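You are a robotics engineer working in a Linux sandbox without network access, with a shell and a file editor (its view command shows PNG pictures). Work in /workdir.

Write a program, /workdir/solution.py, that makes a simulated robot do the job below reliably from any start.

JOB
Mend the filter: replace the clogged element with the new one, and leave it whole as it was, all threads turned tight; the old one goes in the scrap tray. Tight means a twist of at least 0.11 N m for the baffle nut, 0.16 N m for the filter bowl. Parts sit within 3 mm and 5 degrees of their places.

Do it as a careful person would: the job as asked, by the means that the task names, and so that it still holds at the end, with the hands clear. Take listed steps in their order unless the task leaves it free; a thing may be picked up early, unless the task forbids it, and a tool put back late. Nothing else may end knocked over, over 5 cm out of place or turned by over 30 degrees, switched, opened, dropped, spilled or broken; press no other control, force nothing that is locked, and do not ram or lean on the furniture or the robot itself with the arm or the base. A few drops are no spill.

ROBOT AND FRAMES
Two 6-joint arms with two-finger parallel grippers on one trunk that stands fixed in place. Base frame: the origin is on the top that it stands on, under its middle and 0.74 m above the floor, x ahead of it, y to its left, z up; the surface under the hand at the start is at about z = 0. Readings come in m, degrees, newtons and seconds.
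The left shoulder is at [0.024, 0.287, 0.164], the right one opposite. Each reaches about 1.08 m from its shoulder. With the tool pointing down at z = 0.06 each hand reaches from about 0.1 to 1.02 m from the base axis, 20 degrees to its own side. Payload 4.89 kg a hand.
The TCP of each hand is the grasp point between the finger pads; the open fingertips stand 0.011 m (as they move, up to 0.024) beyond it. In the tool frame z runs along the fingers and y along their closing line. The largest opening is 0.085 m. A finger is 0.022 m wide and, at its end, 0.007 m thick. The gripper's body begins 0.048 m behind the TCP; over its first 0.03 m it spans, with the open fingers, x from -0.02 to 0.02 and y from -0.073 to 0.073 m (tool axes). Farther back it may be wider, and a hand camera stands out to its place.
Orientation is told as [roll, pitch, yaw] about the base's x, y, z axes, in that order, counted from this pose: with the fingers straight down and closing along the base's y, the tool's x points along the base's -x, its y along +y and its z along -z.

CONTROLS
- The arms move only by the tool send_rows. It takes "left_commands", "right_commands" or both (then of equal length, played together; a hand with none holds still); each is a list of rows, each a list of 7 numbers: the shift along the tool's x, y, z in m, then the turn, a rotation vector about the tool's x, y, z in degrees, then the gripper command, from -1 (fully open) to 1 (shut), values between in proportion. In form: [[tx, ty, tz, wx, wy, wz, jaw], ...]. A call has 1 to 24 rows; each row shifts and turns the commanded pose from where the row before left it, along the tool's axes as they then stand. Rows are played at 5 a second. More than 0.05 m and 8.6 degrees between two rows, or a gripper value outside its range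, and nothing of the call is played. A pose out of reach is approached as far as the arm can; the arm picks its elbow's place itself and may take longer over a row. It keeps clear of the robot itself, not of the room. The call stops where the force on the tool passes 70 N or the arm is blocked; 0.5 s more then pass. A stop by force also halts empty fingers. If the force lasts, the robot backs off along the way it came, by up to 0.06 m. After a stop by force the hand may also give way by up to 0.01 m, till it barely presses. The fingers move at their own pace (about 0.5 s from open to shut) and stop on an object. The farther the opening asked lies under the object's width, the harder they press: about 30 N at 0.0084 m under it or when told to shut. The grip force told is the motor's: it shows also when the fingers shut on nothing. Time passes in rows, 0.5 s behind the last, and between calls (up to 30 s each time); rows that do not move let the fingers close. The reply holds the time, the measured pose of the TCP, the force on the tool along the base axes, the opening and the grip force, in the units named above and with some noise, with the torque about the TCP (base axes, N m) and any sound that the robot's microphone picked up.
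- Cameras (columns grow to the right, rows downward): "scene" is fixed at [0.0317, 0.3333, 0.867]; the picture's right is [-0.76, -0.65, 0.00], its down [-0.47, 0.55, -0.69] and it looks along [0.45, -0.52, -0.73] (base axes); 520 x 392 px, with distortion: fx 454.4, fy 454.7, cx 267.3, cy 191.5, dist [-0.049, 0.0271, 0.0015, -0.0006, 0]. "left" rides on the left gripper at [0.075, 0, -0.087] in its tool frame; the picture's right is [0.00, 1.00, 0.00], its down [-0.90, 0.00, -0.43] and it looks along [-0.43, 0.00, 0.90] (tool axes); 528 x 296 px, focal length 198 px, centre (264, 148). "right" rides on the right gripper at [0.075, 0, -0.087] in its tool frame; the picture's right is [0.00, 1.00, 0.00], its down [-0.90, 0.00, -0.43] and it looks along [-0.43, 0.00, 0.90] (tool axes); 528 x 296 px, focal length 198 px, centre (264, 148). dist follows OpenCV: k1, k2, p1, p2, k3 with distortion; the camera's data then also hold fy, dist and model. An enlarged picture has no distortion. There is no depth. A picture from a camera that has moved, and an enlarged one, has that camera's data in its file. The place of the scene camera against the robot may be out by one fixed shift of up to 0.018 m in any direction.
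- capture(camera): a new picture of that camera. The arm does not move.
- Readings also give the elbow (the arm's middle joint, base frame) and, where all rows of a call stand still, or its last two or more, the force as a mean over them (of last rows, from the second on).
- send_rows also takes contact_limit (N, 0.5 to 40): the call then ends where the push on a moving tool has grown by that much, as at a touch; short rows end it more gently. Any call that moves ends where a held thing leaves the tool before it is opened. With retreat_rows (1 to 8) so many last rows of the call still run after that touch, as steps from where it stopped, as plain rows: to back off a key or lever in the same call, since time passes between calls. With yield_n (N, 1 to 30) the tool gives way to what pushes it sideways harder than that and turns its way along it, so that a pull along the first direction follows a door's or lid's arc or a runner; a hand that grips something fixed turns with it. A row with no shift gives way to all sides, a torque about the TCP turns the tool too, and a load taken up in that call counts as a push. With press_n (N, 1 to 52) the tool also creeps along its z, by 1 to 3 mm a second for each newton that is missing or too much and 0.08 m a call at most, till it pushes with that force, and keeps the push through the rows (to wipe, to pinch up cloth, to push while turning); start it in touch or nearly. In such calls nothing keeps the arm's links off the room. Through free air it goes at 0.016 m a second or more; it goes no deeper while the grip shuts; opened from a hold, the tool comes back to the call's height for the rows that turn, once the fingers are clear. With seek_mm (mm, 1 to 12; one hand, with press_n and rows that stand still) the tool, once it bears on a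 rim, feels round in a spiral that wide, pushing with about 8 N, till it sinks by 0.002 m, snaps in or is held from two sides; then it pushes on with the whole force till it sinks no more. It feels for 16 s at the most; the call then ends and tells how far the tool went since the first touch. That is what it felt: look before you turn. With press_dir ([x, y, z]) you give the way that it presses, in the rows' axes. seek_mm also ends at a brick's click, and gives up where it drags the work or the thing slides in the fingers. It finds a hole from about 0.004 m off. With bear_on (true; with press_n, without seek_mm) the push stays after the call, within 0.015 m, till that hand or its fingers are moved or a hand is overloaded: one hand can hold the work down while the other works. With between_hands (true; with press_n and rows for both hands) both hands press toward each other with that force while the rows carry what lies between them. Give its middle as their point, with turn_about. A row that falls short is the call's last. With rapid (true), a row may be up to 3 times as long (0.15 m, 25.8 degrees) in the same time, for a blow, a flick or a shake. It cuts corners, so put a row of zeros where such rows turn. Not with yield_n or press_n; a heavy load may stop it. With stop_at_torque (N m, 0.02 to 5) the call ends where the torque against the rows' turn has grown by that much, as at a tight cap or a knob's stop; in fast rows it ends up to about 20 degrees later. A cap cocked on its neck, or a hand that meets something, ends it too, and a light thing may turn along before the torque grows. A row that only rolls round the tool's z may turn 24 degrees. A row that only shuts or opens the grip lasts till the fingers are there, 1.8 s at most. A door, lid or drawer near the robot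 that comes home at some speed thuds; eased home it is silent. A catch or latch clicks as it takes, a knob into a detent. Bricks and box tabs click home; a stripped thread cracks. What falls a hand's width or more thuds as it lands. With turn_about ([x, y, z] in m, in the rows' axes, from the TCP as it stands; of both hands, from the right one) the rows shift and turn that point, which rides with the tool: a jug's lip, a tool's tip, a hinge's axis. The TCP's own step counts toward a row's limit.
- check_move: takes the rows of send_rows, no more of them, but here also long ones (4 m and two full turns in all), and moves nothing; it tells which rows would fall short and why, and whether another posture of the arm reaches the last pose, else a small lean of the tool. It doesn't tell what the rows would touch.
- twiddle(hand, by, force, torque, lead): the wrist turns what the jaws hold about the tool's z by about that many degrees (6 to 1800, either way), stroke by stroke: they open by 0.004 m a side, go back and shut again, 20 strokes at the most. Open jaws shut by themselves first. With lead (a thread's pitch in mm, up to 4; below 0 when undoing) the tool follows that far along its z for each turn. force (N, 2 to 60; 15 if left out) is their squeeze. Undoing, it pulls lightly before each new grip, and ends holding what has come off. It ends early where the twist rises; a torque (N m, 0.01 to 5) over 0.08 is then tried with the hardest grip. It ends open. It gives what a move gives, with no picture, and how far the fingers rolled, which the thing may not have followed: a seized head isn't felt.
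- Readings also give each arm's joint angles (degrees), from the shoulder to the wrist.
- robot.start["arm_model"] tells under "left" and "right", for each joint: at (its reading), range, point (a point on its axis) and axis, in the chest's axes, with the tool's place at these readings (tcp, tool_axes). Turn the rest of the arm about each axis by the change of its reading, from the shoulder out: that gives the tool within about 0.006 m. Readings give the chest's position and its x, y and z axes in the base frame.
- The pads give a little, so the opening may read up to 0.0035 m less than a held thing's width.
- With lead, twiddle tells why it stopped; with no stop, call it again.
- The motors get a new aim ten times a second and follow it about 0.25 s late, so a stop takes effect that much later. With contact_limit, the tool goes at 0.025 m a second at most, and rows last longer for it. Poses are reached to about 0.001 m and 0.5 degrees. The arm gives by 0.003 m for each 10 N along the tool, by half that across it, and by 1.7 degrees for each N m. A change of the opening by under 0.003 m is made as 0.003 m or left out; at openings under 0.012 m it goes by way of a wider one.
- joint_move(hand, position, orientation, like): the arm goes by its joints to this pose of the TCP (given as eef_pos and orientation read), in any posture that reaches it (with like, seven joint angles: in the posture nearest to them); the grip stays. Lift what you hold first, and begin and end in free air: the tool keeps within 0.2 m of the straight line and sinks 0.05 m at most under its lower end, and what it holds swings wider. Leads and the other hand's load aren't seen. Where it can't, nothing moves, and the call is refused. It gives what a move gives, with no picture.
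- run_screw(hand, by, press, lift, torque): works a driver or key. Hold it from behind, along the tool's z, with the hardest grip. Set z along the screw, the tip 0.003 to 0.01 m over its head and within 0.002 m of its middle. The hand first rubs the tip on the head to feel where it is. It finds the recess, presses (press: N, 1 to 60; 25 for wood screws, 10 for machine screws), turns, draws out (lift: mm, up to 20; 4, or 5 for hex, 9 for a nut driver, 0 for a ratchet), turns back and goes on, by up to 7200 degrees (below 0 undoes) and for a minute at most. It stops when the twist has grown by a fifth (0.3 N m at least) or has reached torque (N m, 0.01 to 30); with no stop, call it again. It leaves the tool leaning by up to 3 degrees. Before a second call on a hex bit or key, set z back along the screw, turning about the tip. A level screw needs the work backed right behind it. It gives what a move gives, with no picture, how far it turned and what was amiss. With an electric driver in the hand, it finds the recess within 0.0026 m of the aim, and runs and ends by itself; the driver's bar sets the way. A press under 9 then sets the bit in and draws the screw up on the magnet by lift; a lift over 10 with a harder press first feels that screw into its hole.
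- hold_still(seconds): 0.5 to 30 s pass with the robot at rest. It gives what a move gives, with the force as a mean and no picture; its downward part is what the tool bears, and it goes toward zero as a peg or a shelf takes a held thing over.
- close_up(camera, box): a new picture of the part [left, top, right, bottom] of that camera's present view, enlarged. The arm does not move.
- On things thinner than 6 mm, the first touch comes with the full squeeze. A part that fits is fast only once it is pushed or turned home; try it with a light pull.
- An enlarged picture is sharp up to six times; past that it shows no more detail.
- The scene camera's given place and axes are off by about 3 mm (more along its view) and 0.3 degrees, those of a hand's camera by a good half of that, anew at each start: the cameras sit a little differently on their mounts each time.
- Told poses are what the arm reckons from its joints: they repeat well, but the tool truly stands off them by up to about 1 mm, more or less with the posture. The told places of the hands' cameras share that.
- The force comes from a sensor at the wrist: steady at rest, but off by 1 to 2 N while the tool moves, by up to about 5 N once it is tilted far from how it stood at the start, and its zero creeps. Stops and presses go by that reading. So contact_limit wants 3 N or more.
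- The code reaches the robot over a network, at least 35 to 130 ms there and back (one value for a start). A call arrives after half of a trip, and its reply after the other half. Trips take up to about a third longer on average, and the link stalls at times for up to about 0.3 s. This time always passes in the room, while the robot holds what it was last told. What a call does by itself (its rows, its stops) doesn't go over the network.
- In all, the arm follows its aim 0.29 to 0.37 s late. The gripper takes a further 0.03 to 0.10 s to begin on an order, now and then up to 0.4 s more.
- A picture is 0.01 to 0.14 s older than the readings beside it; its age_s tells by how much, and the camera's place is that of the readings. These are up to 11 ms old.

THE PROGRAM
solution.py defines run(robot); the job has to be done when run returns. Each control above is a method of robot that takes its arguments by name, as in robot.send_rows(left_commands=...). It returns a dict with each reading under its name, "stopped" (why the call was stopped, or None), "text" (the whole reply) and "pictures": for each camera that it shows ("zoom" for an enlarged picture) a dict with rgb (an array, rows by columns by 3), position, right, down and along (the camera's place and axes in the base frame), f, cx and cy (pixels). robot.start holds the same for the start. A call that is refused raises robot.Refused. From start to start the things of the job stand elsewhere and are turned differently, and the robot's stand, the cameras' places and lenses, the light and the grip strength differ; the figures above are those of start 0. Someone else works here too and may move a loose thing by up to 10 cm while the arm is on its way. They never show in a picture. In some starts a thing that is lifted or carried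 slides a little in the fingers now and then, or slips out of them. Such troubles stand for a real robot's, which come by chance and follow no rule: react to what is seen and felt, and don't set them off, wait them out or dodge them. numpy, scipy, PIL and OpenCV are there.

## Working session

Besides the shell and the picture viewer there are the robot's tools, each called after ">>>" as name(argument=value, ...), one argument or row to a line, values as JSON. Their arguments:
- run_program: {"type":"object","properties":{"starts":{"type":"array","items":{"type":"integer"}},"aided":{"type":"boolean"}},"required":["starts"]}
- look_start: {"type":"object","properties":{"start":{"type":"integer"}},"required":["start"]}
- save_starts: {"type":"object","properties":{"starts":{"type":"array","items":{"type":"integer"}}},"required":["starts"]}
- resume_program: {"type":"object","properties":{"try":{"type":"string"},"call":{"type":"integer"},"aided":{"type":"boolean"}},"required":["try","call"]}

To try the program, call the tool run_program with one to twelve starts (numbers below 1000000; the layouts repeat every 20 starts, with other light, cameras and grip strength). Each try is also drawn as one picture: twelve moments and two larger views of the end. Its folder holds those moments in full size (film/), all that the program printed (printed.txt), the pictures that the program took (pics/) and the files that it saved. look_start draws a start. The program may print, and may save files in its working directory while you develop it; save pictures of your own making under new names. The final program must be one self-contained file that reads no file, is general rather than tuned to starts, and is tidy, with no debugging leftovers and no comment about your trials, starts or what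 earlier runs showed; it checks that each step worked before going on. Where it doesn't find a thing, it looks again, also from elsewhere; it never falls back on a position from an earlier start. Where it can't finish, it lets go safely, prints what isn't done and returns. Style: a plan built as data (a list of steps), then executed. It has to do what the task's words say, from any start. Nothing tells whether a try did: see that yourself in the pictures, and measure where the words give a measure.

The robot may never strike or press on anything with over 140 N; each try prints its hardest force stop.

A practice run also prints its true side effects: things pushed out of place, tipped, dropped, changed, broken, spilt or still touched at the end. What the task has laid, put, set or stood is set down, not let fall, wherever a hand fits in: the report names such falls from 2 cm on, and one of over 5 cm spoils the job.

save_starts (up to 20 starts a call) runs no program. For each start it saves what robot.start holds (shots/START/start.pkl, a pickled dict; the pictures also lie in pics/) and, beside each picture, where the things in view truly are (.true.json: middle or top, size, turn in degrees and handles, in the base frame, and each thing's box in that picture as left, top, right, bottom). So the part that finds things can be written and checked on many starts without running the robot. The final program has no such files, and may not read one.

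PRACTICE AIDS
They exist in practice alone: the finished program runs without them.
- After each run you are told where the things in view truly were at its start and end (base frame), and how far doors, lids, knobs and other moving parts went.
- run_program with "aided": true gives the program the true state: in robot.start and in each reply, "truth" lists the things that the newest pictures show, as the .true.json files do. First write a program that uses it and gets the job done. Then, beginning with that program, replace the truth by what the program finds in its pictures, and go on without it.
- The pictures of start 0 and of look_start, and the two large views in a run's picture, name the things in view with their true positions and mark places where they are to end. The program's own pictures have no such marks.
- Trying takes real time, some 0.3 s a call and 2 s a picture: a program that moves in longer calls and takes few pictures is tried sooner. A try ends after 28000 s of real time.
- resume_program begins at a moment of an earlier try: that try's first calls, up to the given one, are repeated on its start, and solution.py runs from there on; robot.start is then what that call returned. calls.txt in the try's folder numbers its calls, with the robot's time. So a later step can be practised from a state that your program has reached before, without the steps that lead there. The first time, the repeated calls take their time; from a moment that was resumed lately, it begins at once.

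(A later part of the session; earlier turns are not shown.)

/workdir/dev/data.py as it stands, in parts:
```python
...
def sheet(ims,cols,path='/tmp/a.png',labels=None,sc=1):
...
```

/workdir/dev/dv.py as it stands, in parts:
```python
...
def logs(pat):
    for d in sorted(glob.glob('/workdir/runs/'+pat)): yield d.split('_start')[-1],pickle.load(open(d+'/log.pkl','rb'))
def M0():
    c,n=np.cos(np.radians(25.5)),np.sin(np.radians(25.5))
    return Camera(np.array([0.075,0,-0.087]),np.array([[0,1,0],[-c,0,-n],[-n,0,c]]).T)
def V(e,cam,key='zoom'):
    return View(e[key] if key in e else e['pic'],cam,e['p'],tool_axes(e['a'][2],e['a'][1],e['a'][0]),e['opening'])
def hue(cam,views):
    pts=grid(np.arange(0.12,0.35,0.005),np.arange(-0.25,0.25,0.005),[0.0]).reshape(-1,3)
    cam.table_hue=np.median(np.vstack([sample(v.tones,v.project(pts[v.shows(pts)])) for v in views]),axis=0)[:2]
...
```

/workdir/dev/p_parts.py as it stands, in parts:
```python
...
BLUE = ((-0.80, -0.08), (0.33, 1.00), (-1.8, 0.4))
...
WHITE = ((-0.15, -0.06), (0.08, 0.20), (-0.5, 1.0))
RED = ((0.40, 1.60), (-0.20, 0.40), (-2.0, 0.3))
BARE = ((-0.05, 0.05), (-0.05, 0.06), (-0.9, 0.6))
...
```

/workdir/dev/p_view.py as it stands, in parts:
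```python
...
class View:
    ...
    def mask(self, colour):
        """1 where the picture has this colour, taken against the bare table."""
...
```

```bash
cd /workdir/dev && cat p_view.py p_table.py
```

```text
# ---------------------------------------------------------------- pictures

def sample(image, pixels):
    """Values of an image at (column, row) places of any array shape."""
    flat = pixels.reshape(-1, 2).astype(np.float32)
    padded = np.resize(flat, (-(-len(flat) // 1000), 1000, 2)) - 0.5
    values = cv2.remap(image, padded, None, cv2.INTER_LINEAR, borderMode=cv2.BORDER_REPLICATE)
    return values.reshape(-1, *image.shape[2:])[:len(flat)].reshape(pixels.shape[:-1] + image.shape[2:])


def contrast(change):
    """Size of a relative change of red, green and blue, with hue counting double."""
    red, green, blue = np.moveaxis(change, -1, 0)
    return np.sqrt(green ** 2 + 4 * (red - green) ** 2 + 4 * (blue - green) ** 2)


def fingertip(opening):
    """How far the fingers reach beyond the TCP."""
    return 0.024 - 0.013 * (opening / WIDEST) ** 3


class Camera:
    """Where the hand camera sits in the tool frame, and the hue that the bare table has in it."""

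    def __init__(self, place, axes):
        self.told_place, self.told_axes = place, axes
        self.table_hue = None
        self.correct(np.zeros(6))

    def correct(self, error):
        self.error = error.copy()
        self.place = self.told_place + self.told_axes @ error[:3]
        self.axes = self.told_axes @ turned(error[3:])


class View:
    """A picture of the hand camera, with the pose of the hand that took it."""

    def __init__(self, picture, camera, tcp, tool, opening):
        self.camera, self.tcp, self.tool, self.opening = camera, tcp, tool, opening
        self.focal, self.centre = picture["f"], np.array([picture["cx"], picture["cy"]], float)
        self.rgb = cv2.GaussianBlur(np.asarray(picture["rgb"], np.float32), (0, 0), 0.7)
        self.size = np.array(self.rgb.shape[1::-1])
        red, green, blue = np.moveaxis(np.log(cv2.GaussianBlur(self.rgb, (0, 0), 0.7) + 8), 2, 0)
        self.tones = np.dstack([red - green, blue - green, green])

    @property
    def eye(self):
        return self.tcp + self.tool @ self.camera.place

    @property
    def axes(self):
        return self.tool @ self.camera.axes

    def project(self, points):
        local = (points - self.eye) @ self.axes
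        return self.centre + self.focal * local[..., :2] / np.maximum(local[..., 2:], 1e-3)

    def within(self, pixels):
        return ((pixels > 3) & (pixels < self.size - 3)).all(axis=-1)

    def shows(self, points, behind_too=False):
        """Which points are in the picture and not covered by the hand (or backed by it)."""
        clear = self.within(self.project(points))
        eye, ray = self.camera.place, (points - self.eye) @ self.tool
        for x in (0.012, 0.0, -0.012):
            share = (x - eye[0]) / np.minimum(ray[..., 0], -1e-6)
            beside = np.abs(eye[1] + share * ray[..., 1]) - self.opening / 2
            z = eye[2] + share * ray[..., 2]
            tip = fingertip(self.opening) + 0.002 - 0.8 * np.maximum(beside - 0.012, 0)
            clear &= ~(((share < 1) | behind_too) & ((z < -0.04) | ((beside > -0.0005) & (z < tip))))
        return clear

    def mask(self, colour):
        """1 where the picture has this colour, taken against the bare table."""
        hue = self.tones[..., :2] - self.camera.table_hue
        table = np.linalg.norm(hue, axis=2) < 0.05
        light = self.tones[..., 2] - np.median(self.tones[..., 2][table] if table.sum() > 500 else self.tones[..., 2])
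        low, high = np.array(colour).T
        tones = np.dstack([hue, light])
        glare = (self.rgb.max(axis=2) > 245) & (high[2] > 0.8)
        return (((tones > low) & (tones < high)).all(axis=2) | glare).astype(np.float32)

    def edges_across(self, points, normals, offsets):
        """Strength of the edge at these offsets (m) along the normals."""
        depth = (points - self.eye) @ self.axes[:, 2:]
        flat = (normals @ self.axes)[:, :2]
        length = np.linalg.norm(flat, axis=1, keepdims=True)
        way = (flat / length)[:, None]
        pixels = self.project(points)[:, None] + way * (self.focal / depth / length * offsets)[..., None]
        along = way[..., ::-1] * [1, -1]
        ahead, behind = (sample(self.rgb, pixels + side * way + along) + sample(self.rgb, pixels + side * way - along)
                         for side in (1, -1))
        return contrast((ahead - behind) / (ahead.mean(axis=1, keepdims=True) + 30))

    def edge_points(self, part, middle, axis):
        points, normals = part.shape.outline(middle, axis, self.eye)
        keep = self.shows(points, behind_too=part.dark)
        return points[keep], normals[keep]


def fit(part, middle, axis, views, loose, reach=0.002, camera=None):
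    """Pull a part's outline onto the edges in the views. `loose` tells how far the pose may be out
    (x, y, z in m, two tilts in radians); a camera, if given, has its place on the hand corrected too.
    Gives the middle, the axis, and the share of the outline that lies on an edge."""
    spread = np.array([*loose, *([0.002] * 3 + [0.003] * 3 if camera else [])]) + 1e-9
    moved = np.concatenate([np.zeros(5), camera.error if camera else []])
    for window in reach * np.array([1, 1, 0.7, 0.5, 0.35, 0.25, 0, 0]):
        rows, gaps, weights = [], [], []
        for view in views:
            points, normals = view.edge_points(part, middle, axis)
            if len(points) < 20:
                continue
            width = max(window, 0.0005, 1.5 * np.linalg.norm(middle - view.eye) / view.focal)
            offsets = np.linspace(-1.5 * width, 1.5 * width, 31)
            strength = view.edges_across(points, normals, offsets)
            before, peak, after = strength[:, :-2], strength[:, 1:-1], strength[:, 2:]
            merit = np.sqrt(peak) * np.exp(-0.5 * (offsets[1:-1] / width) ** 2) * ((peak >= before) & (peak > after))
            best = (np.arange(len(points)), merit.argmax(axis=1))
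            nudge = (after - before)[best] / np.maximum((4 * peak - 2 * before - 2 * after)[best], 1e-6)
            gap = offsets[1:-1][best[1]] + nudge.clip(-0.5, 0.5) * (offsets[1] - offsets[0])
            clarity = (merit[best] > 0) * np.clip(peak[best] / 0.08 - 0.5, 0, 1)
            columns = [normals, np.cross(points - middle, normals) @ frame_about(axis)[:, :2]]
            if camera:
                columns += [-normals @ view.axes, -np.cross(points - view.eye, normals) @ view.axes]
            rows.append(np.hstack(columns) * spread / 0.001)
            gaps.append(gap / 0.001)
            weights.append(clarity / (1 + (gap / (0.6 * width)) ** 2) ** 2)
        if not rows:
            return middle, axis, 0.0
        rows, gaps, weights = np.vstack(rows), np.concatenate(gaps), np.concatenate(weights)
        step = spread * np.linalg.solve((rows.T * weights) @ rows + np.eye(len(spread)),
                                        (rows.T * weights) @ gaps - moved / spread)
        moved += step
        middle, axis = middle + step[:3], turned(frame_about(axis)[:, :2] @ step[3:5]) @ axis
        if camera:
            camera.correct(moved[5:])
    return middle, axis, weights.mean()


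def match(part, views, poses, shifts, loose, tries=1):
    """Try the poses (middle, axis) at all shifts, and fit the likeliest few.
    Gives the best middle and axis, and how well its edges and colour agree with the views (0 to 1)."""
    slopes, masks = [], []
    for view in views:
        blur = max(0.001 * view.focal / np.linalg.norm(poses[0][0] - view.eye), 0.7)
        tones = cv2.GaussianBlur(np.log(view.rgb + 15), (0, 0), blur)
        slopes.append([3 * blur * np.gradient(tones, axis=k) for k in (1, 0)])
        masks.append(cv2.GaussianBlur(view.mask(part.colour), (0, 0), blur))

    def coloured(view, mask, points, normals):
        return sample(mask, view.project(points - 0.0018 * normals))

    ranking = []
    for middle, axis in poses:
        edges, colours = [], []
        for view, (by_column, by_row), mask in zip(views, slopes, masks):
            points, normals = (values[::2] for values in view.edge_points(part, middle, axis))
            if len(points) >= 10:
                way, pixels = unit((normals @ view.axes)[:, :2]), view.project(points + shifts[:, None])
                slope = sample(by_column, pixels) * way[:, :1] + sample(by_row, pixels) * way[:, 1:]
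                edges.append(np.tanh(contrast(slope) / 0.25))
                colours.append(coloured(view, mask, points + shifts[:, None], normals))
        if edges:
            scores = np.hstack(edges).mean(axis=1) * (0.3 + np.hstack(colours).mean(axis=1))
            ranking.append((scores.max(), middle + shifts[scores.argmax()], axis))
    results = [(*poses[0], 0.0)]
    for _, middle, axis in sorted(ranking, key=lambda entry: -entry[0])[:tries]:
        middle, axis, support = fit(part, middle, axis, views, loose)
        if support > 0:
            outlines = [(view, mask, *view.edge_points(part, middle, axis)) for view, mask in zip(views, masks)]
            colour = np.concatenate([coloured(*outline) for outline in outlines if len(outline[2])]).mean()
            results.append((middle, axis, support * min(1.0, 0.1 + 1.8 * colour)))
    return max(results, key=lambda result: result[2])


# ---------------------------------------------------------------- the table

class Table:
    """The table top as cells, each with the most that can stand on it by what has been seen past it."""

    CELL = 0.005
    CORNER = np.array([0.0, -0.6])
    UNSEEN = 0.28

    def __init__(self):
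        self.cells = grid(np.arange(125) * self.CELL, np.arange(241) * self.CELL, [0.0])[:, :, 0]
        self.cells[..., :2] += self.CORNER
        self.heights = np.full(self.cells.shape[:2], self.UNSEEN)

    def index(self, points):
        steps = np.round((points[..., :2] - self.CORNER) / self.CELL).astype(int)
        return tuple(np.moveaxis(steps.clip(0, np.array(self.heights.shape) - 1), -1, 0))

    def learn(self, view):
        bare, red = (cv2.erode(view.mask(colour), np.ones((3, 3), np.uint8)) for colour in (BARE, RED))
        for z in np.arange(0, self.UNSEEN, 0.01):
            unknown = self.heights > z
            pixels = view.project(self.cells[unknown] + z * UP)
            free = view.within(pixels) & (sample(bare if z < TRAY_RIM else bare + red, pixels) > 0.9)
            self.heights[unknown] = np.where(free, z, self.heights[unknown])

    def share(self, views, colour, z):
        """For each cell, the share of the views that show this colour at height z."""
        points = self.cells + z * UP
        seen = [view.shows(points) for view in views]
        hits = [sample(view.mask(colour), view.project(points)) * shown for view, shown in zip(views, seen)]
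        return sum(hits) / np.maximum(sum(seen), min(len(views), 2))

    def likely_places(self, part, views, levels, near=None):
        """Middles of blobs of the part's colour and size beside bare table, the likeliest first."""
        size = part.shape.radius / self.CELL
        scores = []
        for z in levels:
            share = self.share(views, part.colour, z) ** 2
            blob = ndimage.gaussian_filter(share, 0.6 * size) - ndimage.gaussian_filter(share, 1.6 * size)
            scores.append(blob * np.where(self.heights < z, 1.0, 0.6))
        best = np.max(scores, axis=0) * (ndimage.distance_transform_edt(self.heights > 0) * self.CELL < 0.07)
        peaks = (best == ndimage.maximum_filter(best, int(3 * size))) & (best > 0.02)
        places = self.cells[peaks] + np.array(levels)[np.argmax(scores, axis=0)[peaks], None] * UP
        merit = best[peaks] / (1 if near is None else 1 + apart(places, near) / 0.3)
        return places[np.argsort(-merit)]

    def find_tray(self, views):
        """The corners of the tray's rim, or None."""
        red = ndimage.binary_fill_holes(self.share(views, RED, TRAY_RIM - 0.004) > 0.55)
        labels, count = ndimage.label(red)
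        for label in 1 + np.argsort(-ndimage.sum(red, labels, range(1, count + 1))):
            box = cv2.minAreaRect(self.cells[labels == label][:, :2].astype(np.float32))
            if 0.08 < min(box[1]) < 0.12 and 0.11 < max(box[1]) < 0.15:
                return cv2.boxPoints(box)
        return None
```

```bash
cd /workdir/dev && cat dv.py v8.py lib1.py quiet.py e13.py e15.py data.py
```

```text
import pickle,glob,sys,time
for _f in ('p_geom.py','p_parts.py','p_view.py','p_table.py'): exec(open('/workdir/dev/'+_f).read())
np.set_printoptions(legacy="1.25", suppress=True, linewidth=200, precision=4)
from data import sheet
def logs(pat):
    for d in sorted(glob.glob('/workdir/runs/'+pat)): yield d.split('_start')[-1],pickle.load(open(d+'/log.pkl','rb'))
def M0():
    c,n=np.cos(np.radians(25.5)),np.sin(np.radians(25.5))
    return Camera(np.array([0.075,0,-0.087]),np.array([[0,1,0],[-c,0,-n],[-n,0,c]]).T)
def V(e,cam,key='zoom'):
    return View(e[key] if key in e else e['pic'],cam,e['p'],tool_axes(e['a'][2],e['a'][1],e['a'][0]),e['opening'])
def hue(cam,views):
    pts=grid(np.arange(0.12,0.35,0.005),np.arange(-0.25,0.25,0.005),[0.0]).reshape(-1,3)
    cam.table_hue=np.median(np.vstack([sample(v.tones,v.project(pts[v.shows(pts)])) for v in views]),axis=0)[:2]
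def T(e,n):
    for t in e['truth']:
        if t['name']==n and 'centre' in t: return t
def over(view,items,sc=2):
    im=cv2.resize(view.rgb.astype(np.uint8),None,fx=sc,fy=sc,interpolation=cv2.INTER_CUBIC)
    for part,m,a in items:
        P,M=view.edge_points(part,m,a)
        for u,v in view.project(P): cv2.circle(im,(int(round(u*sc-.5)),int(round(v*sc-.5))),1,(0,255,0),-1)
    return im
NM={'filter bowl':'bowl','baffle nut':'nut','new element':'new element','clogged element':'old element','bowl guard':'guard'}
PT=make_parts(); FL=Part('filter',FILTER,BLUE,0.036)
from dv import *
ims=[];lb=[]
for s,log in logs('01[23]_start*'):
    cam=M0(); vs=[V(e,cam) for e in log[:5]]; hue(cam,vs); tb=Table(); t=time.time()
    for v in vs: tb.learn(v)
    t1=time.time()-t
    K={t['name']:np.array(t['centre']) for e in log[:6] for t in e['truth'] if 'centre' in t}
    g=tb.likely_places(PT['guard'],vs,[0.065]); e=tb.likely_places(PT['new element'],vs,[0.025]); tr=tb.find_tray(vs)
    d=apart(e,K['new element']); 
    cv=[V(e_,cam) for e_ in log[5:9]]
    m,a,q=match(FL,cv,[(at_height(g[0],0.0805),UP)],grid(np.arange(-.012,.013,.002),np.arange(-.012,.013,.002),[0]).reshape(-1,3),[.003,.003,0,0,0])
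    m,a,q2=fit(FL,m,a,cv,[.003,.003,0,0,0],reach=.003,camera=cam)
    print(s,'guard',round(apart(g[0],K['bowl guard'])*1000),len(g),'elem rank',d.argmin(),round(d.min()*1000),len(e),'tray',None if tr is None else (tr.mean(0)-K['scrap tray'][:2])*1000,'axis',((m-K['bowl guard'])[:2]*1000).round(2),round(q,2),round(q2,2),(cam.error*1000).round(1),round(t1,1),round(time.time()-t,1))
    for v in cv: tb.learn(v)
    if int(s)%2: ims.append(cv2.applyColorMap((tb.heights[::-1,::-1]/0.28*255).astype(np.uint8),cv2.COLORMAP_TURBO)[...,::-1]); lb.append(s)
sheet(ims,3,labels=lb,sc=2.6)
import numpy as np, cv2, pickle
from scipy.spatial.transform import Rotation as Rot
np.set_printoptions(legacy="1.25", suppress=True, linewidth=200, precision=4)
R0 = np.diag([-1.0, 1.0, -1.0])
def rot_of(rpy):
    return Rot.from_euler('xyz', rpy, degrees=True).as_matrix() @ R0
def rpy_of(R):
    return Rot.from_matrix(R @ R0.T).as_euler('xyz', degrees=True)
class Hand:
    def __init__(s, robot, name):
        s.robot=robot; s.name=name; s.take(robot.start); s.sync(); s.jaw=max(-1,min(1,1-2*s.opening/0.085))
        if robot.start[name+'_grasp_force']>5: s.jaw=min(1,1-2*(s.opening-0.007)/0.085)
    def sync(s): s.cp=s.p.copy(); s.ca=s.a.copy()
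    def take(s, r):
        s.r=r
        s.p=np.array(r[s.name+'_eef_pos']); s.a=np.array(r[s.name+'_orientation'],float); s.R=rot_of(s.a)
        j=r[s.name+'_joint angles']; y=(j[0]-j[6])*(1 if s.name=='right' else -1)
        s.a[2]+=360*round((y-s.a[2])/360)
        s.opening=r[s.name+'_opening']; s.force=np.array(r[s.name+'_force']); s.torque=np.array(r[s.name+'_wrist_torque'])
        return r
    def send(s, rows, **kw):
        r=s.robot.send_rows(**{s.name+'_commands':[[float(v) for v in row] for row in rows]}, **kw)
        s.jaw=rows[-1][6]
        return s.take(r)
    def go(s, p=None, a=None, step=0.04, turn=8.0, jaw=None, tail=0, **kw):
        p=s.cp if p is None else np.array(p,float); a=s.ca if a is None else (np.array([0,0,a],float) if np.isscalar(a) else np.array(a,float))
        jaw=s.jaw if jaw is None else jaw
        n=int(max(1,np.ceil(np.linalg.norm(p-s.cp)/step),np.ceil(np.linalg.norm(a-s.ca)/turn)))
        rows=[]
        for i in range(n):
            Ra=rot_of(s.ca+(a-s.ca)*i/n); Rb=rot_of(s.ca+(a-s.ca)*(i+1)/n)
            rows.append([*(Ra.T@(p-s.cp)/n),*Rot.from_matrix(Ra.T@Rb).as_rotvec(degrees=True),jaw])
        rows+=[[0]*6+[jaw]]*tail
        for i in range(0,len(rows),24):
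            r=s.send(rows[i:i+24], **kw)
            if r['stopped']: s.sync(); return r
        s.cp=p.copy(); s.ca=a.copy()
        if 'press_n' in kw or 'yield_n' in kw: s.sync()
        return r
    def grip(s, width, n=1):
        j=max(-1,min(1,1-2*width/0.085))
        return s.send([[0,0,0,0,0,0,j]]*n)
    def still(s,t=0.5): return s.take(s.robot.hold_still(seconds=t))
    def twiddle(s,**kw):
        r=s.take(s.robot.twiddle(hand=s.name,**kw)); s.sync()
        s.jaw=max(-1,min(1,1-2*s.opening/0.085)) if r[s.name+'_grasp_force']<5 else min(1,1-2*(s.opening-0.007)/0.085)
        print('twiddle',kw,r['stopped'],brief(r)); return r
    def show(s, tag=''):
        print(f"{tag:8s} t {s.r['t']:.1f} p",s.p,'a',s.a,'err',np.round((s.p-s.cp)*1000,1),np.round(s.a-s.ca,1),'op',s.opening,'F',s.force,'T',s.torque,'gf',s.r[s.name+'_grasp_force'],(s.r['stopped'] or '')[:60], [l for l in s.r['text'].split('\n') if 'sound' in l or 'heard' in l] or '')
def project(pic, P):
    d=np.asarray(P,float)-pic['position']
    z=d@pic['along']; x=d@pic['right']/z; y=d@pic['down']/z
    if 'dist' in pic:
        k1,k2,p1,p2,k3=pic['dist']; r2=x*x+y*y; g=1+k1*r2+k2*r2**2+k3*r2**3
        x,y=x*g+2*p1*x*y+p2*(r2+2*x*x), y*g+p1*(r2+2*y*y)+2*p2*x*y
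    return np.stack([pic['cx']+pic['f']*x, pic['cy']+pic.get('fy',pic['f'])*y],-1)
def zoom_at(robot, cam, pic, P, half):
    u,v=project(pic,P); H,W=pic['rgb'].shape[:2]
    box=[int(max(0,u-half*W/H)),int(max(0,v-half)),int(min(W,u+half*W/H)),int(min(H,v+half))]
    return robot.close_up(camera=cam, box=box)
def thing(r,name):
    for t in r.get('truth',[]):
        if t['name']==name and 'centre' in t: return t
def brief(r):
    return [l for l in r['text'].split('\n') if not l.startswith(('left_','chest','right_elbow'))]
def tr(r):
    print('   TRUTH',[(t['name'],t['centre'],t['yaw'],t['tilt'],t['foot_top_z']) for t in r.get('truth',[]) if 'leaflet' not in t['name'] and 'pallet' not in t['name'] and 'tray' not in t['name']])
def trn(r,*names):
    print('   TRUTH',[(t['name'],t['centre'],t['yaw'],t['tilt'],t['foot_top_z']) for t in r.get('truth',[]) if t['name'] in names and 'centre' in t])
import builtins as _b
_f=open('trace.txt','w')
def print(*a,**k): _b.print(*a,file=_f,flush=True)
class Done(Exception): pass
def run(robot):
    h=Hand(robot,'right'); l=Hand(robot,'left')
    known={}; log=[]
    G={'bowl guard':(0.048,0.058,0.085,0.0568),'filter bowl':(0.054,0.089,0.08,0.0486),'baffle nut':(0.0285,0.015,0.045,0.024),'clogged element':(0.04,0.036,0.05,0.03),'new element':(0.04,0.036,0.05,0.03)}
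    def snap(tag,n=None,P=None,half=50):
        r=robot.capture(camera='right'); pic=r['pictures']['right']
        for t in r['truth']:
            if 'centre' in t: known[t['name']]=t
        e=dict(tag=tag,name=n,pic=pic,truth=r['truth'],p=h.p,a=h.a,opening=h.opening)
        if P is not None: e['zoom']=zoom_at(robot,'right',pic,P,half)['pictures']['zoom']
        log.append(e)
        if n:
            t=thing(r,n)
            print(tag,n,h.r['t'],'op',h.opening,'rel',None if t is None else (np.round((np.array(t['centre'])-h.p)*1000,1),t['tilt'],t['yaw'],t['centre']))
    def go(*a,**k):
        r=h.go(*a,**k)
        if r['stopped'] and 'changed by' not in r['stopped']: print('   STOP',r['stopped'],h.p)
        s=[l for l in r['text'].split('\n') if 'sound' in l or 'short' in l]
        if s: print('   ',s)
        return r['stopped']
    def fine(p,a=None):
        p=np.array(p,float); go(p,a)
        for i in range(4):
            e=p-h.p
            if np.hypot(e[0],e[1])<0.0004: break
            go(h.cp+[e[0],e[1],0.001*(-1)**i])
    def at(p,z): return np.array([p[0],p[1],z])
    def base(n): t=known[n]; return at(t['centre'],t['foot_top_z'][0])
    def held(n): return h.opening>G[n][3]-0.006 and h.r['right_grasp_force']>5
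    def inhand(tag,n): snap(tag,n,h.p+[0,0,G[n][1]/2-G[n][0]],{'bowl guard':85,'filter bowl':105,'baffle nut':40}.get(n,50))
    def lost(n):
        print('LOST',n,h.p); snap('lost',n); h.grip(0.085); h.still(1); go(at(h.cp,0.26),0); snap('lost2',n); print('   ',known[n])
        if 10<known[n]['tilt']<170 or (known[n]['tilt']>10 and 'element' not in n and 'guard' not in n): raise Done
    def pick(n):
        for k in range(4):
            b=base(n); d=F-b; y=0
            if 0.02<np.hypot(d[0],d[1])<0.11:
                y=np.degrees(np.arctan2(d[1],d[0])); y=(y+90)%180-90
            go(at(h.cp,max(h.cp[2],0.19))); go(at(b,0.19),y); snap('over',n,b+[0,0,G[n][1]/2],50)
            b=base(n); h.grip(G[n][2]); go(at(b,0.19)); go(b+[0,0,G[n][1]+0.045]); snap('near',n,b+[0,0,G[n][1]/2],70 if G[n][3]>0.04 else 40)
            if np.linalg.norm(base(n)-b)>0.003: print('MOVED',n); continue
            fine(b+[0,0,G[n][1]+0.04]); go(h.cp+[0,0,b[2]+G[n][0]-h.p[2]],step=0.005,contact_limit=6); h.grip(0.0); inhand('grip',n)
            if not held(n): print('MISS',n); h.grip(0.085); continue
            return
        raise Done
    def lift(n,z):
        if not go(h.cp+[0,0,0.012],step=0.003): go(at(h.cp,z+G[n][0]),step=0.012)
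        if held(n): inhand('lift',n)
        return held(n)
    def carry(n,p,z,zc):
        if not lift(n,zc): return False
        go(at(p,h.cp[2]),0,step=0.03)
        if not held(n): return False
        inhand('carry',n)
        go(at(p,min(h.cp[2],z+G[n][0]+0.012)),step=0.02)
        if not held(n): return False
        fine(at(p,h.cp[2])); inhand('low',n)
        return held(n)
    def lower(n,z):
        s=go(at(h.cp,z+G[n][0]-0.006),step=0.003,contact_limit=4); print('   touch',bool(s),round(h.p[2]-G[n][0]-z,4)); inhand('touch',n)
    def release(n):
        h.grip(G[n][2]); go(at(h.cp,0.19),[0,0,h.ca[2]]); go(None,0); h.grip(0.085); snap('left',n,base(n)+[0,0,G[n][1]/2],50)
    def move(n,p,z,zc,zin=None,have=False,rel=True):
        for k in range(4):
            if not have: pick(n)
            have=False
            if carry(n,p,z if zin is None else zin,zc):
                lower(n,z)
                if rel: release(n)
                return
            lost(n)
        raise Done
    def undo(n,lead):
        pick(n)
        for i in range(6):
            r=h.twiddle(by=-1800,force=30,lead=-lead)
            if r['stopped']: break
        go(None,[0,0,h.ca[2]]); inhand('off',n)
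    def tighten(n,lead,tq):
        for i in range(6):
            r=h.twiddle(by=1800,force=15,lead=lead,torque=tq)
            if r['stopped']: break
        snap('tight',n); release(n)
    def around(tag,z,zc,half):
        for y in (0,90,180,-90):
            go(at(F,z),y); snap(tag,None,F+[0,0,zc],half)
        go(None,0)
    spots=[]
    def spot(r):
        best=None
        for x in np.arange(0.16,0.42,0.01):
            for y in np.arange(-0.3,0.3,0.01):
                p=np.array([x,y,0]); c=min(np.hypot(*(p-F)[:2])-0.06,F[0]+0.08-x,np.hypot(x-0.06,abs(y)-0.42)-0.28)
                for n,t in known.items():
                    if 'leaflet' in n or n in('bowl guard','filter bowl','baffle nut','clogged element'): continue
                    c=min(c,np.hypot(*(p-t['centre'])[:2])-np.hypot(*t['size'][:2])/2*(0.75 if 'plate' in n else 1))
                for q in spots: c=min(c,np.hypot(*(p-q)[:2])-0.03)
                s=min(c,0.07)*10-np.hypot(*(p-F)[:2])
                if best is None or s>best[0]: best=(s,p,c)
        spots.append(best[1]); print('spot',best); return best[1]
    try:
        l.go([l.p[0],l.p[1],0.42],0); l.go([0.45,0.47,0.42],0)
        go([h.p[0],h.p[1],0.38],0); go([0.4,-0.15,0.38],0); snap('s0')
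        go([0.33,-0.1,0.30],0); snap('s1')
        go([0.21,-0.1,0.30],0); snap('s2')
        go([0.22,0.08,0.30],0); snap('s3')
        go([0.33,0.08,0.30],0); snap('s4')
        F=at(known['filter bowl']['centre'],0)
        around('Fall',0.16,0.07,65)
        move('bowl guard',spot(0.03),0,0.132)
        around('Fbowl',0.16,0.08,60)
        undo('filter bowl',2); move('filter bowl',spot(0.03),0,0.105,have=True)
        around('Fnut',0.13,0.085,35)
        undo('baffle nut',1.25); move('baffle nut',spot(0.03),0,0.11,have=True)
        go(at(F,0.13)); snap('Fold',None,F+[0,0,0.07],40)
        move('clogged element',known['scrap tray']['centre'],0.004,0.105)
        go(at(F,0.19)); around('Fstem',0.13,0.07,40)
        move('new element',F,0.045,0.105,zin=0.09)
        go(at(F,0.13)); snap('Fnew',None,F+[0,0,0.07],40)
        move('baffle nut',F,0.088,0.11,rel=False); tighten('baffle nut',1.25,0.2)
        move('filter bowl',F,0.042,0.11,zin=0.096,rel=False); tighten('filter bowl',2,0.28)
        move('bowl guard',F,0.036,0.132,zin=0.12)
        print('FINISHED',h.r['t'])
    except Done: print('GAVE UP')
    finally: pickle.dump(log,open('log.pkl','wb'))
def run(robot):
    h=Hand(robot,'right'); log=[]
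    def snap(tag,P,half):
        h.still(0.5); r=robot.capture(camera='right'); pic=r['pictures']['right']
        log.append(dict(tag=tag,pic=pic,truth=r['truth'],p=h.p,a=h.a,opening=h.opening,zoom=zoom_at(robot,'right',pic,P,half)['pictures']['zoom']))
    F=np.array([0.348,0,0])
    h.go(F+[0,0,0.2],0)
    h.go(F+[-0.04,0,0.16],[0,-45,0]); h.go(F+[-0.05,0,0.105],[0,-55,0]); snap('side',F+[0,0,0.08],70); snap('side',F+[0,0,0.11],35)
    pickle.dump(log,open('log.pkl','wb'))
import pickle,glob,numpy as np,cv2
def load(pat): return [(d.split('_start')[-1],pickle.load(open(d+'/log.pkl','rb'))) for d in sorted(glob.glob('/workdir/runs/'+pat))]
def sheet(ims,cols,path='/tmp/a.png',labels=None,sc=1):
    ims=[cv2.resize(np.ascontiguousarray(i),None,fx=sc,fy=sc,interpolation=cv2.INTER_AREA if sc<1 else cv2.INTER_CUBIC) for i in ims]
    h=max(i.shape[0] for i in ims); w=max(i.shape[1] for i in ims)
    W=np.zeros((h*((len(ims)+cols-1)//cols),w*cols,3),np.uint8)
    for k,i in enumerate(ims):
        if i.ndim==2: i=np.dstack([i]*3)
        W[k//cols*h:k//cols*h+i.shape[0],k%cols*w:k%cols*w+i.shape[1]]=i
        if labels: cv2.putText(W,str(labels[k]),(k%cols*w+3,k//cols*h+13),0,0.45,(255,255,0),1)
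    cv2.imwrite(path,W[...,::-1])
```

```bash
cd /workdir/dev && python - <<'E'
import re
s=open('p_view.py').read()
s=s.replace("""    padded = np.resize(flat, (-(-len(flat) // 1000), 1000, 2)) - 0.5
""","""    padded = np.pad(flat, ((0, 1000 - len(flat) % 1000), (0, 0))).reshape(-1, 1000, 2) - 0.5
""")
open('p_view.py','w').write(s)
E
time python v8.py
```

```text
20 guard 195 6 elem rank 9 8 30 tray [-0. -3.] axis [187.  55.] 0.0 0.0 [0. 0. 0. 0. 0. 0.] 0.3 0.7
21 guard 148 5 elem rank 7 5 31 tray [-0.5 -0.5] axis [137.  55.] 0.0 0.0 [0. 0. 0. 0. 0. 0.] 0.3 0.6
22 guard 205 5 elem rank 9 5 32 tray [-4.3 -4.1] axis [202.  35.] 0.0 0.0 [0. 0. 0. 0. 0. 0.] 0.3 0.6
23 guard 206 5 elem rank 6 4 36 tray [-3.3463 -5.4289] axis [177. 105.] 0.0 0.0 [0. 0. 0. 0. 0. 0.] 0.3 0.6
24 guard 177 5 elem rank 5 3 38 tray [-0. -3.] axis [167.  60.] 0.0 0.0 [0. 0. 0. 0. 0. 0.] 0.3 0.6
25 guard 177 6 elem rank 3 1 36 tray [ 1.3621 -1.1552] axis [142. 105.] 0.0 0.0 [0. 0. 0. 0. 0. 0.] 0.3 0.6
26 guard 182 4 elem rank 12 1 42 tray [-0.75 -1.25] axis [137. 120.] 0.0 0.0 [0. 0. 0. 0. 0. 0.] 0.3 0.6
27 guard 148 4 elem rank 3 5 39 tray [-0.5 -2. ] axis [144.41  22.34] 0.04 0.35 [ 0.   0.1  0.  -0.   0.  -0. ] 0.3 0.7
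28 guard 183 6 elem rank 3 7 36 tray [-1.6792  1.8774] axis [167.  75.] 0.0 0.0 [0. 0. 0. 0. 0. 0.] 0.3 0.6
29 guard 210 5 elem rank 6 1 34 tray [-0.25 -0.75] axis [157. 140.] 0.0 0.0 [0. 0. 0. 0. 0. 0.] 0.3 0.6
30 guard 145 7 elem rank 5 4 39 tray [1.5769 1.8846] axis [132.  60.] 0.0 0.0 [0. 0. 0. 0. 0. 0.] 0.3 0.6
31 guard 184 6 elem rank 15 2 44 tray [-1.5923 -2.8385] axis [172.  65.] 0.0 0.0 [0. 0. 0. 0. 0. 0.] 0.3 0.6
32 guard 213 5 elem rank 8 5 34 tray [-0.5385 -3.6923] axis [172. 125.] 0.0 0.0 [0. 0. 0. 0. 0. 0.] 0.3 0.6
33 guard 214 5 elem rank 8 3 39 tray [ 0.25 -3.25] axis [147. 155.] 0.0 0.0 [0. 0. 0. 0. 0. 0.] 0.3 0.6
34 guard 206 6 elem rank 8 0 42 tray [ 0.5366 -0.3293] axis [167. 120.] 0.0 0.0 [0. 0. 0. 0. 0. 0.] 0.3 0.6
35 guard 250 5 elem rank 16 9 28 tray [1.8683 1.0326] axis [227. 105.] 0.0 0.0 [0. 0. 0. 0. 0. 0.] 0.3 0.6
36 guard 248 6 elem rank 7 5 34 tray [ 2. -1.] axis [197. 150.] 0.0 0.0 [0. 0. 0. 0. 0. 0.] 0.3 0.6
37 guard 178 6 elem rank 2 7 37 tray None axis [172.  45.] 0.0 0.0 [0. 0. 0. 0. 0. 0.] 0.3 0.7
38 guard 187 6 elem rank 5 7 37 tray [-1.4214  0.638 ] axis [182.  45.] 0.0 0.0 [0. 0. 0. 0. 0. 0.] 0.3 0.6
39 guard 162 6 elem rank 14 3 43 tray [-0.6156 -1.9314] axis [152.  55.] 0.0 0.0 [0. 0. 0. 0. 0. 0.] 0.3 0.6
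real	0m17.682s
user	0m17.341s
sys	0m0.480s
```

View /workdir/start0/pics/000_scene.png

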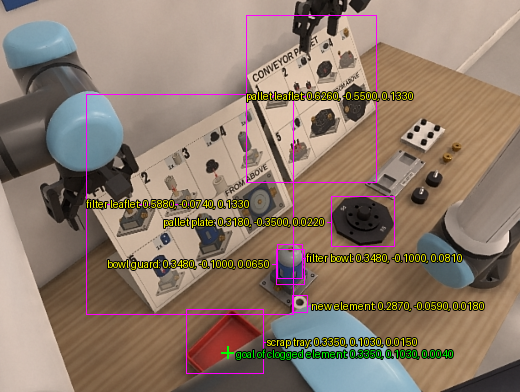

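View /tmp/a.png

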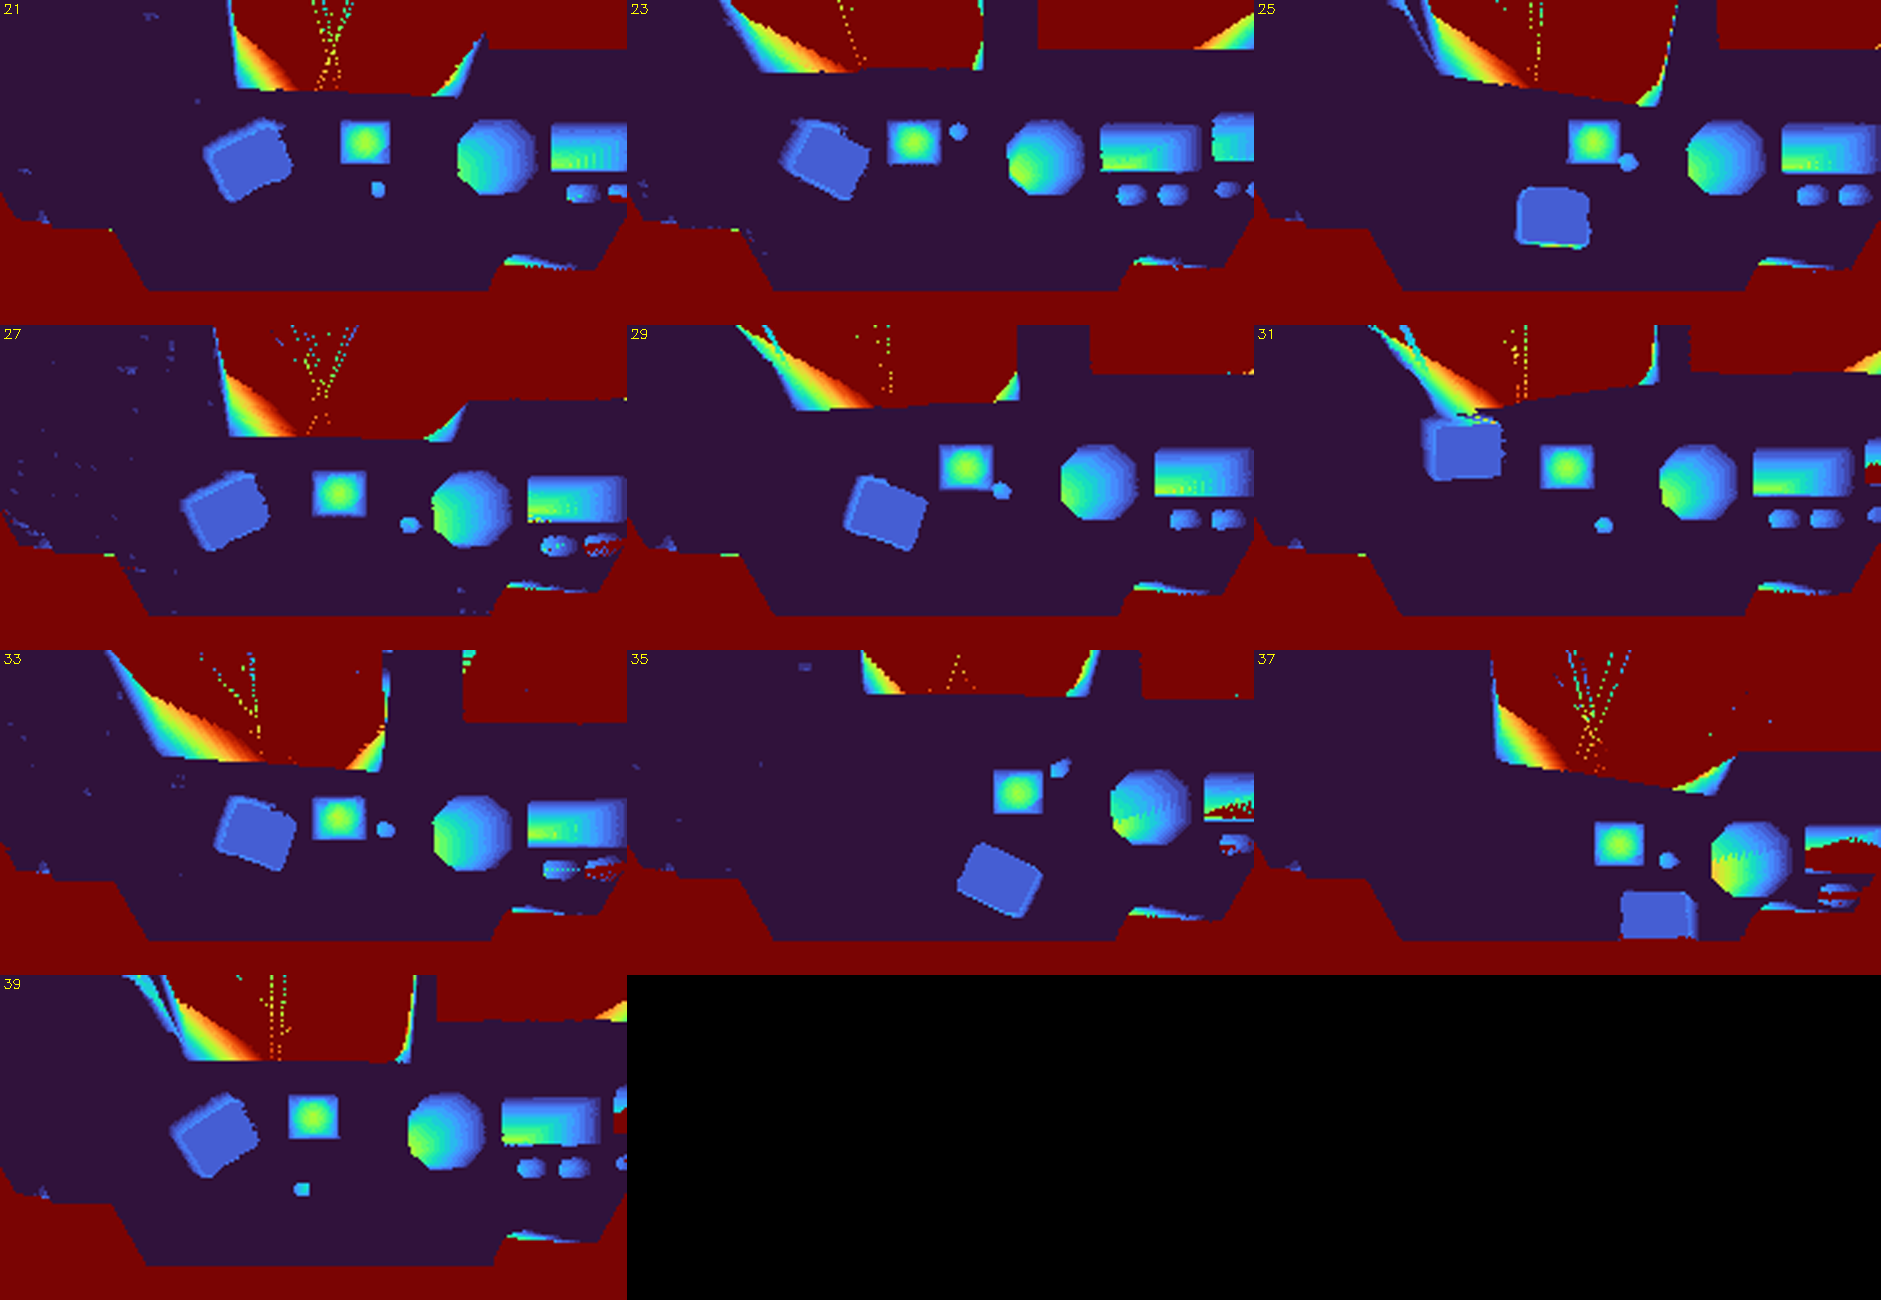

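```bash
cd /workdir/dev && cat > v9.py <<'E'
from dv import *
ims=[];lb=[]
for s,log in logs('012_start2[1]'):
    cam=M0(); vs=[V(e,cam) for e in log[:5]]; hue(cam,vs)
    for v in vs:
        ims.append(v.rgb.astype(np.uint8))
        ims.append((np.dstack([v.mask(BARE)*0.5+v.mask(RED),v.mask(BARE)*0.5+v.mask(WHITE),v.mask(BLUE)]).clip(0,1)*255).astype(np.uint8))
sheet(ims,2,'/tmp/b.png')
E
python v9.py
```

```text
(no output)
```

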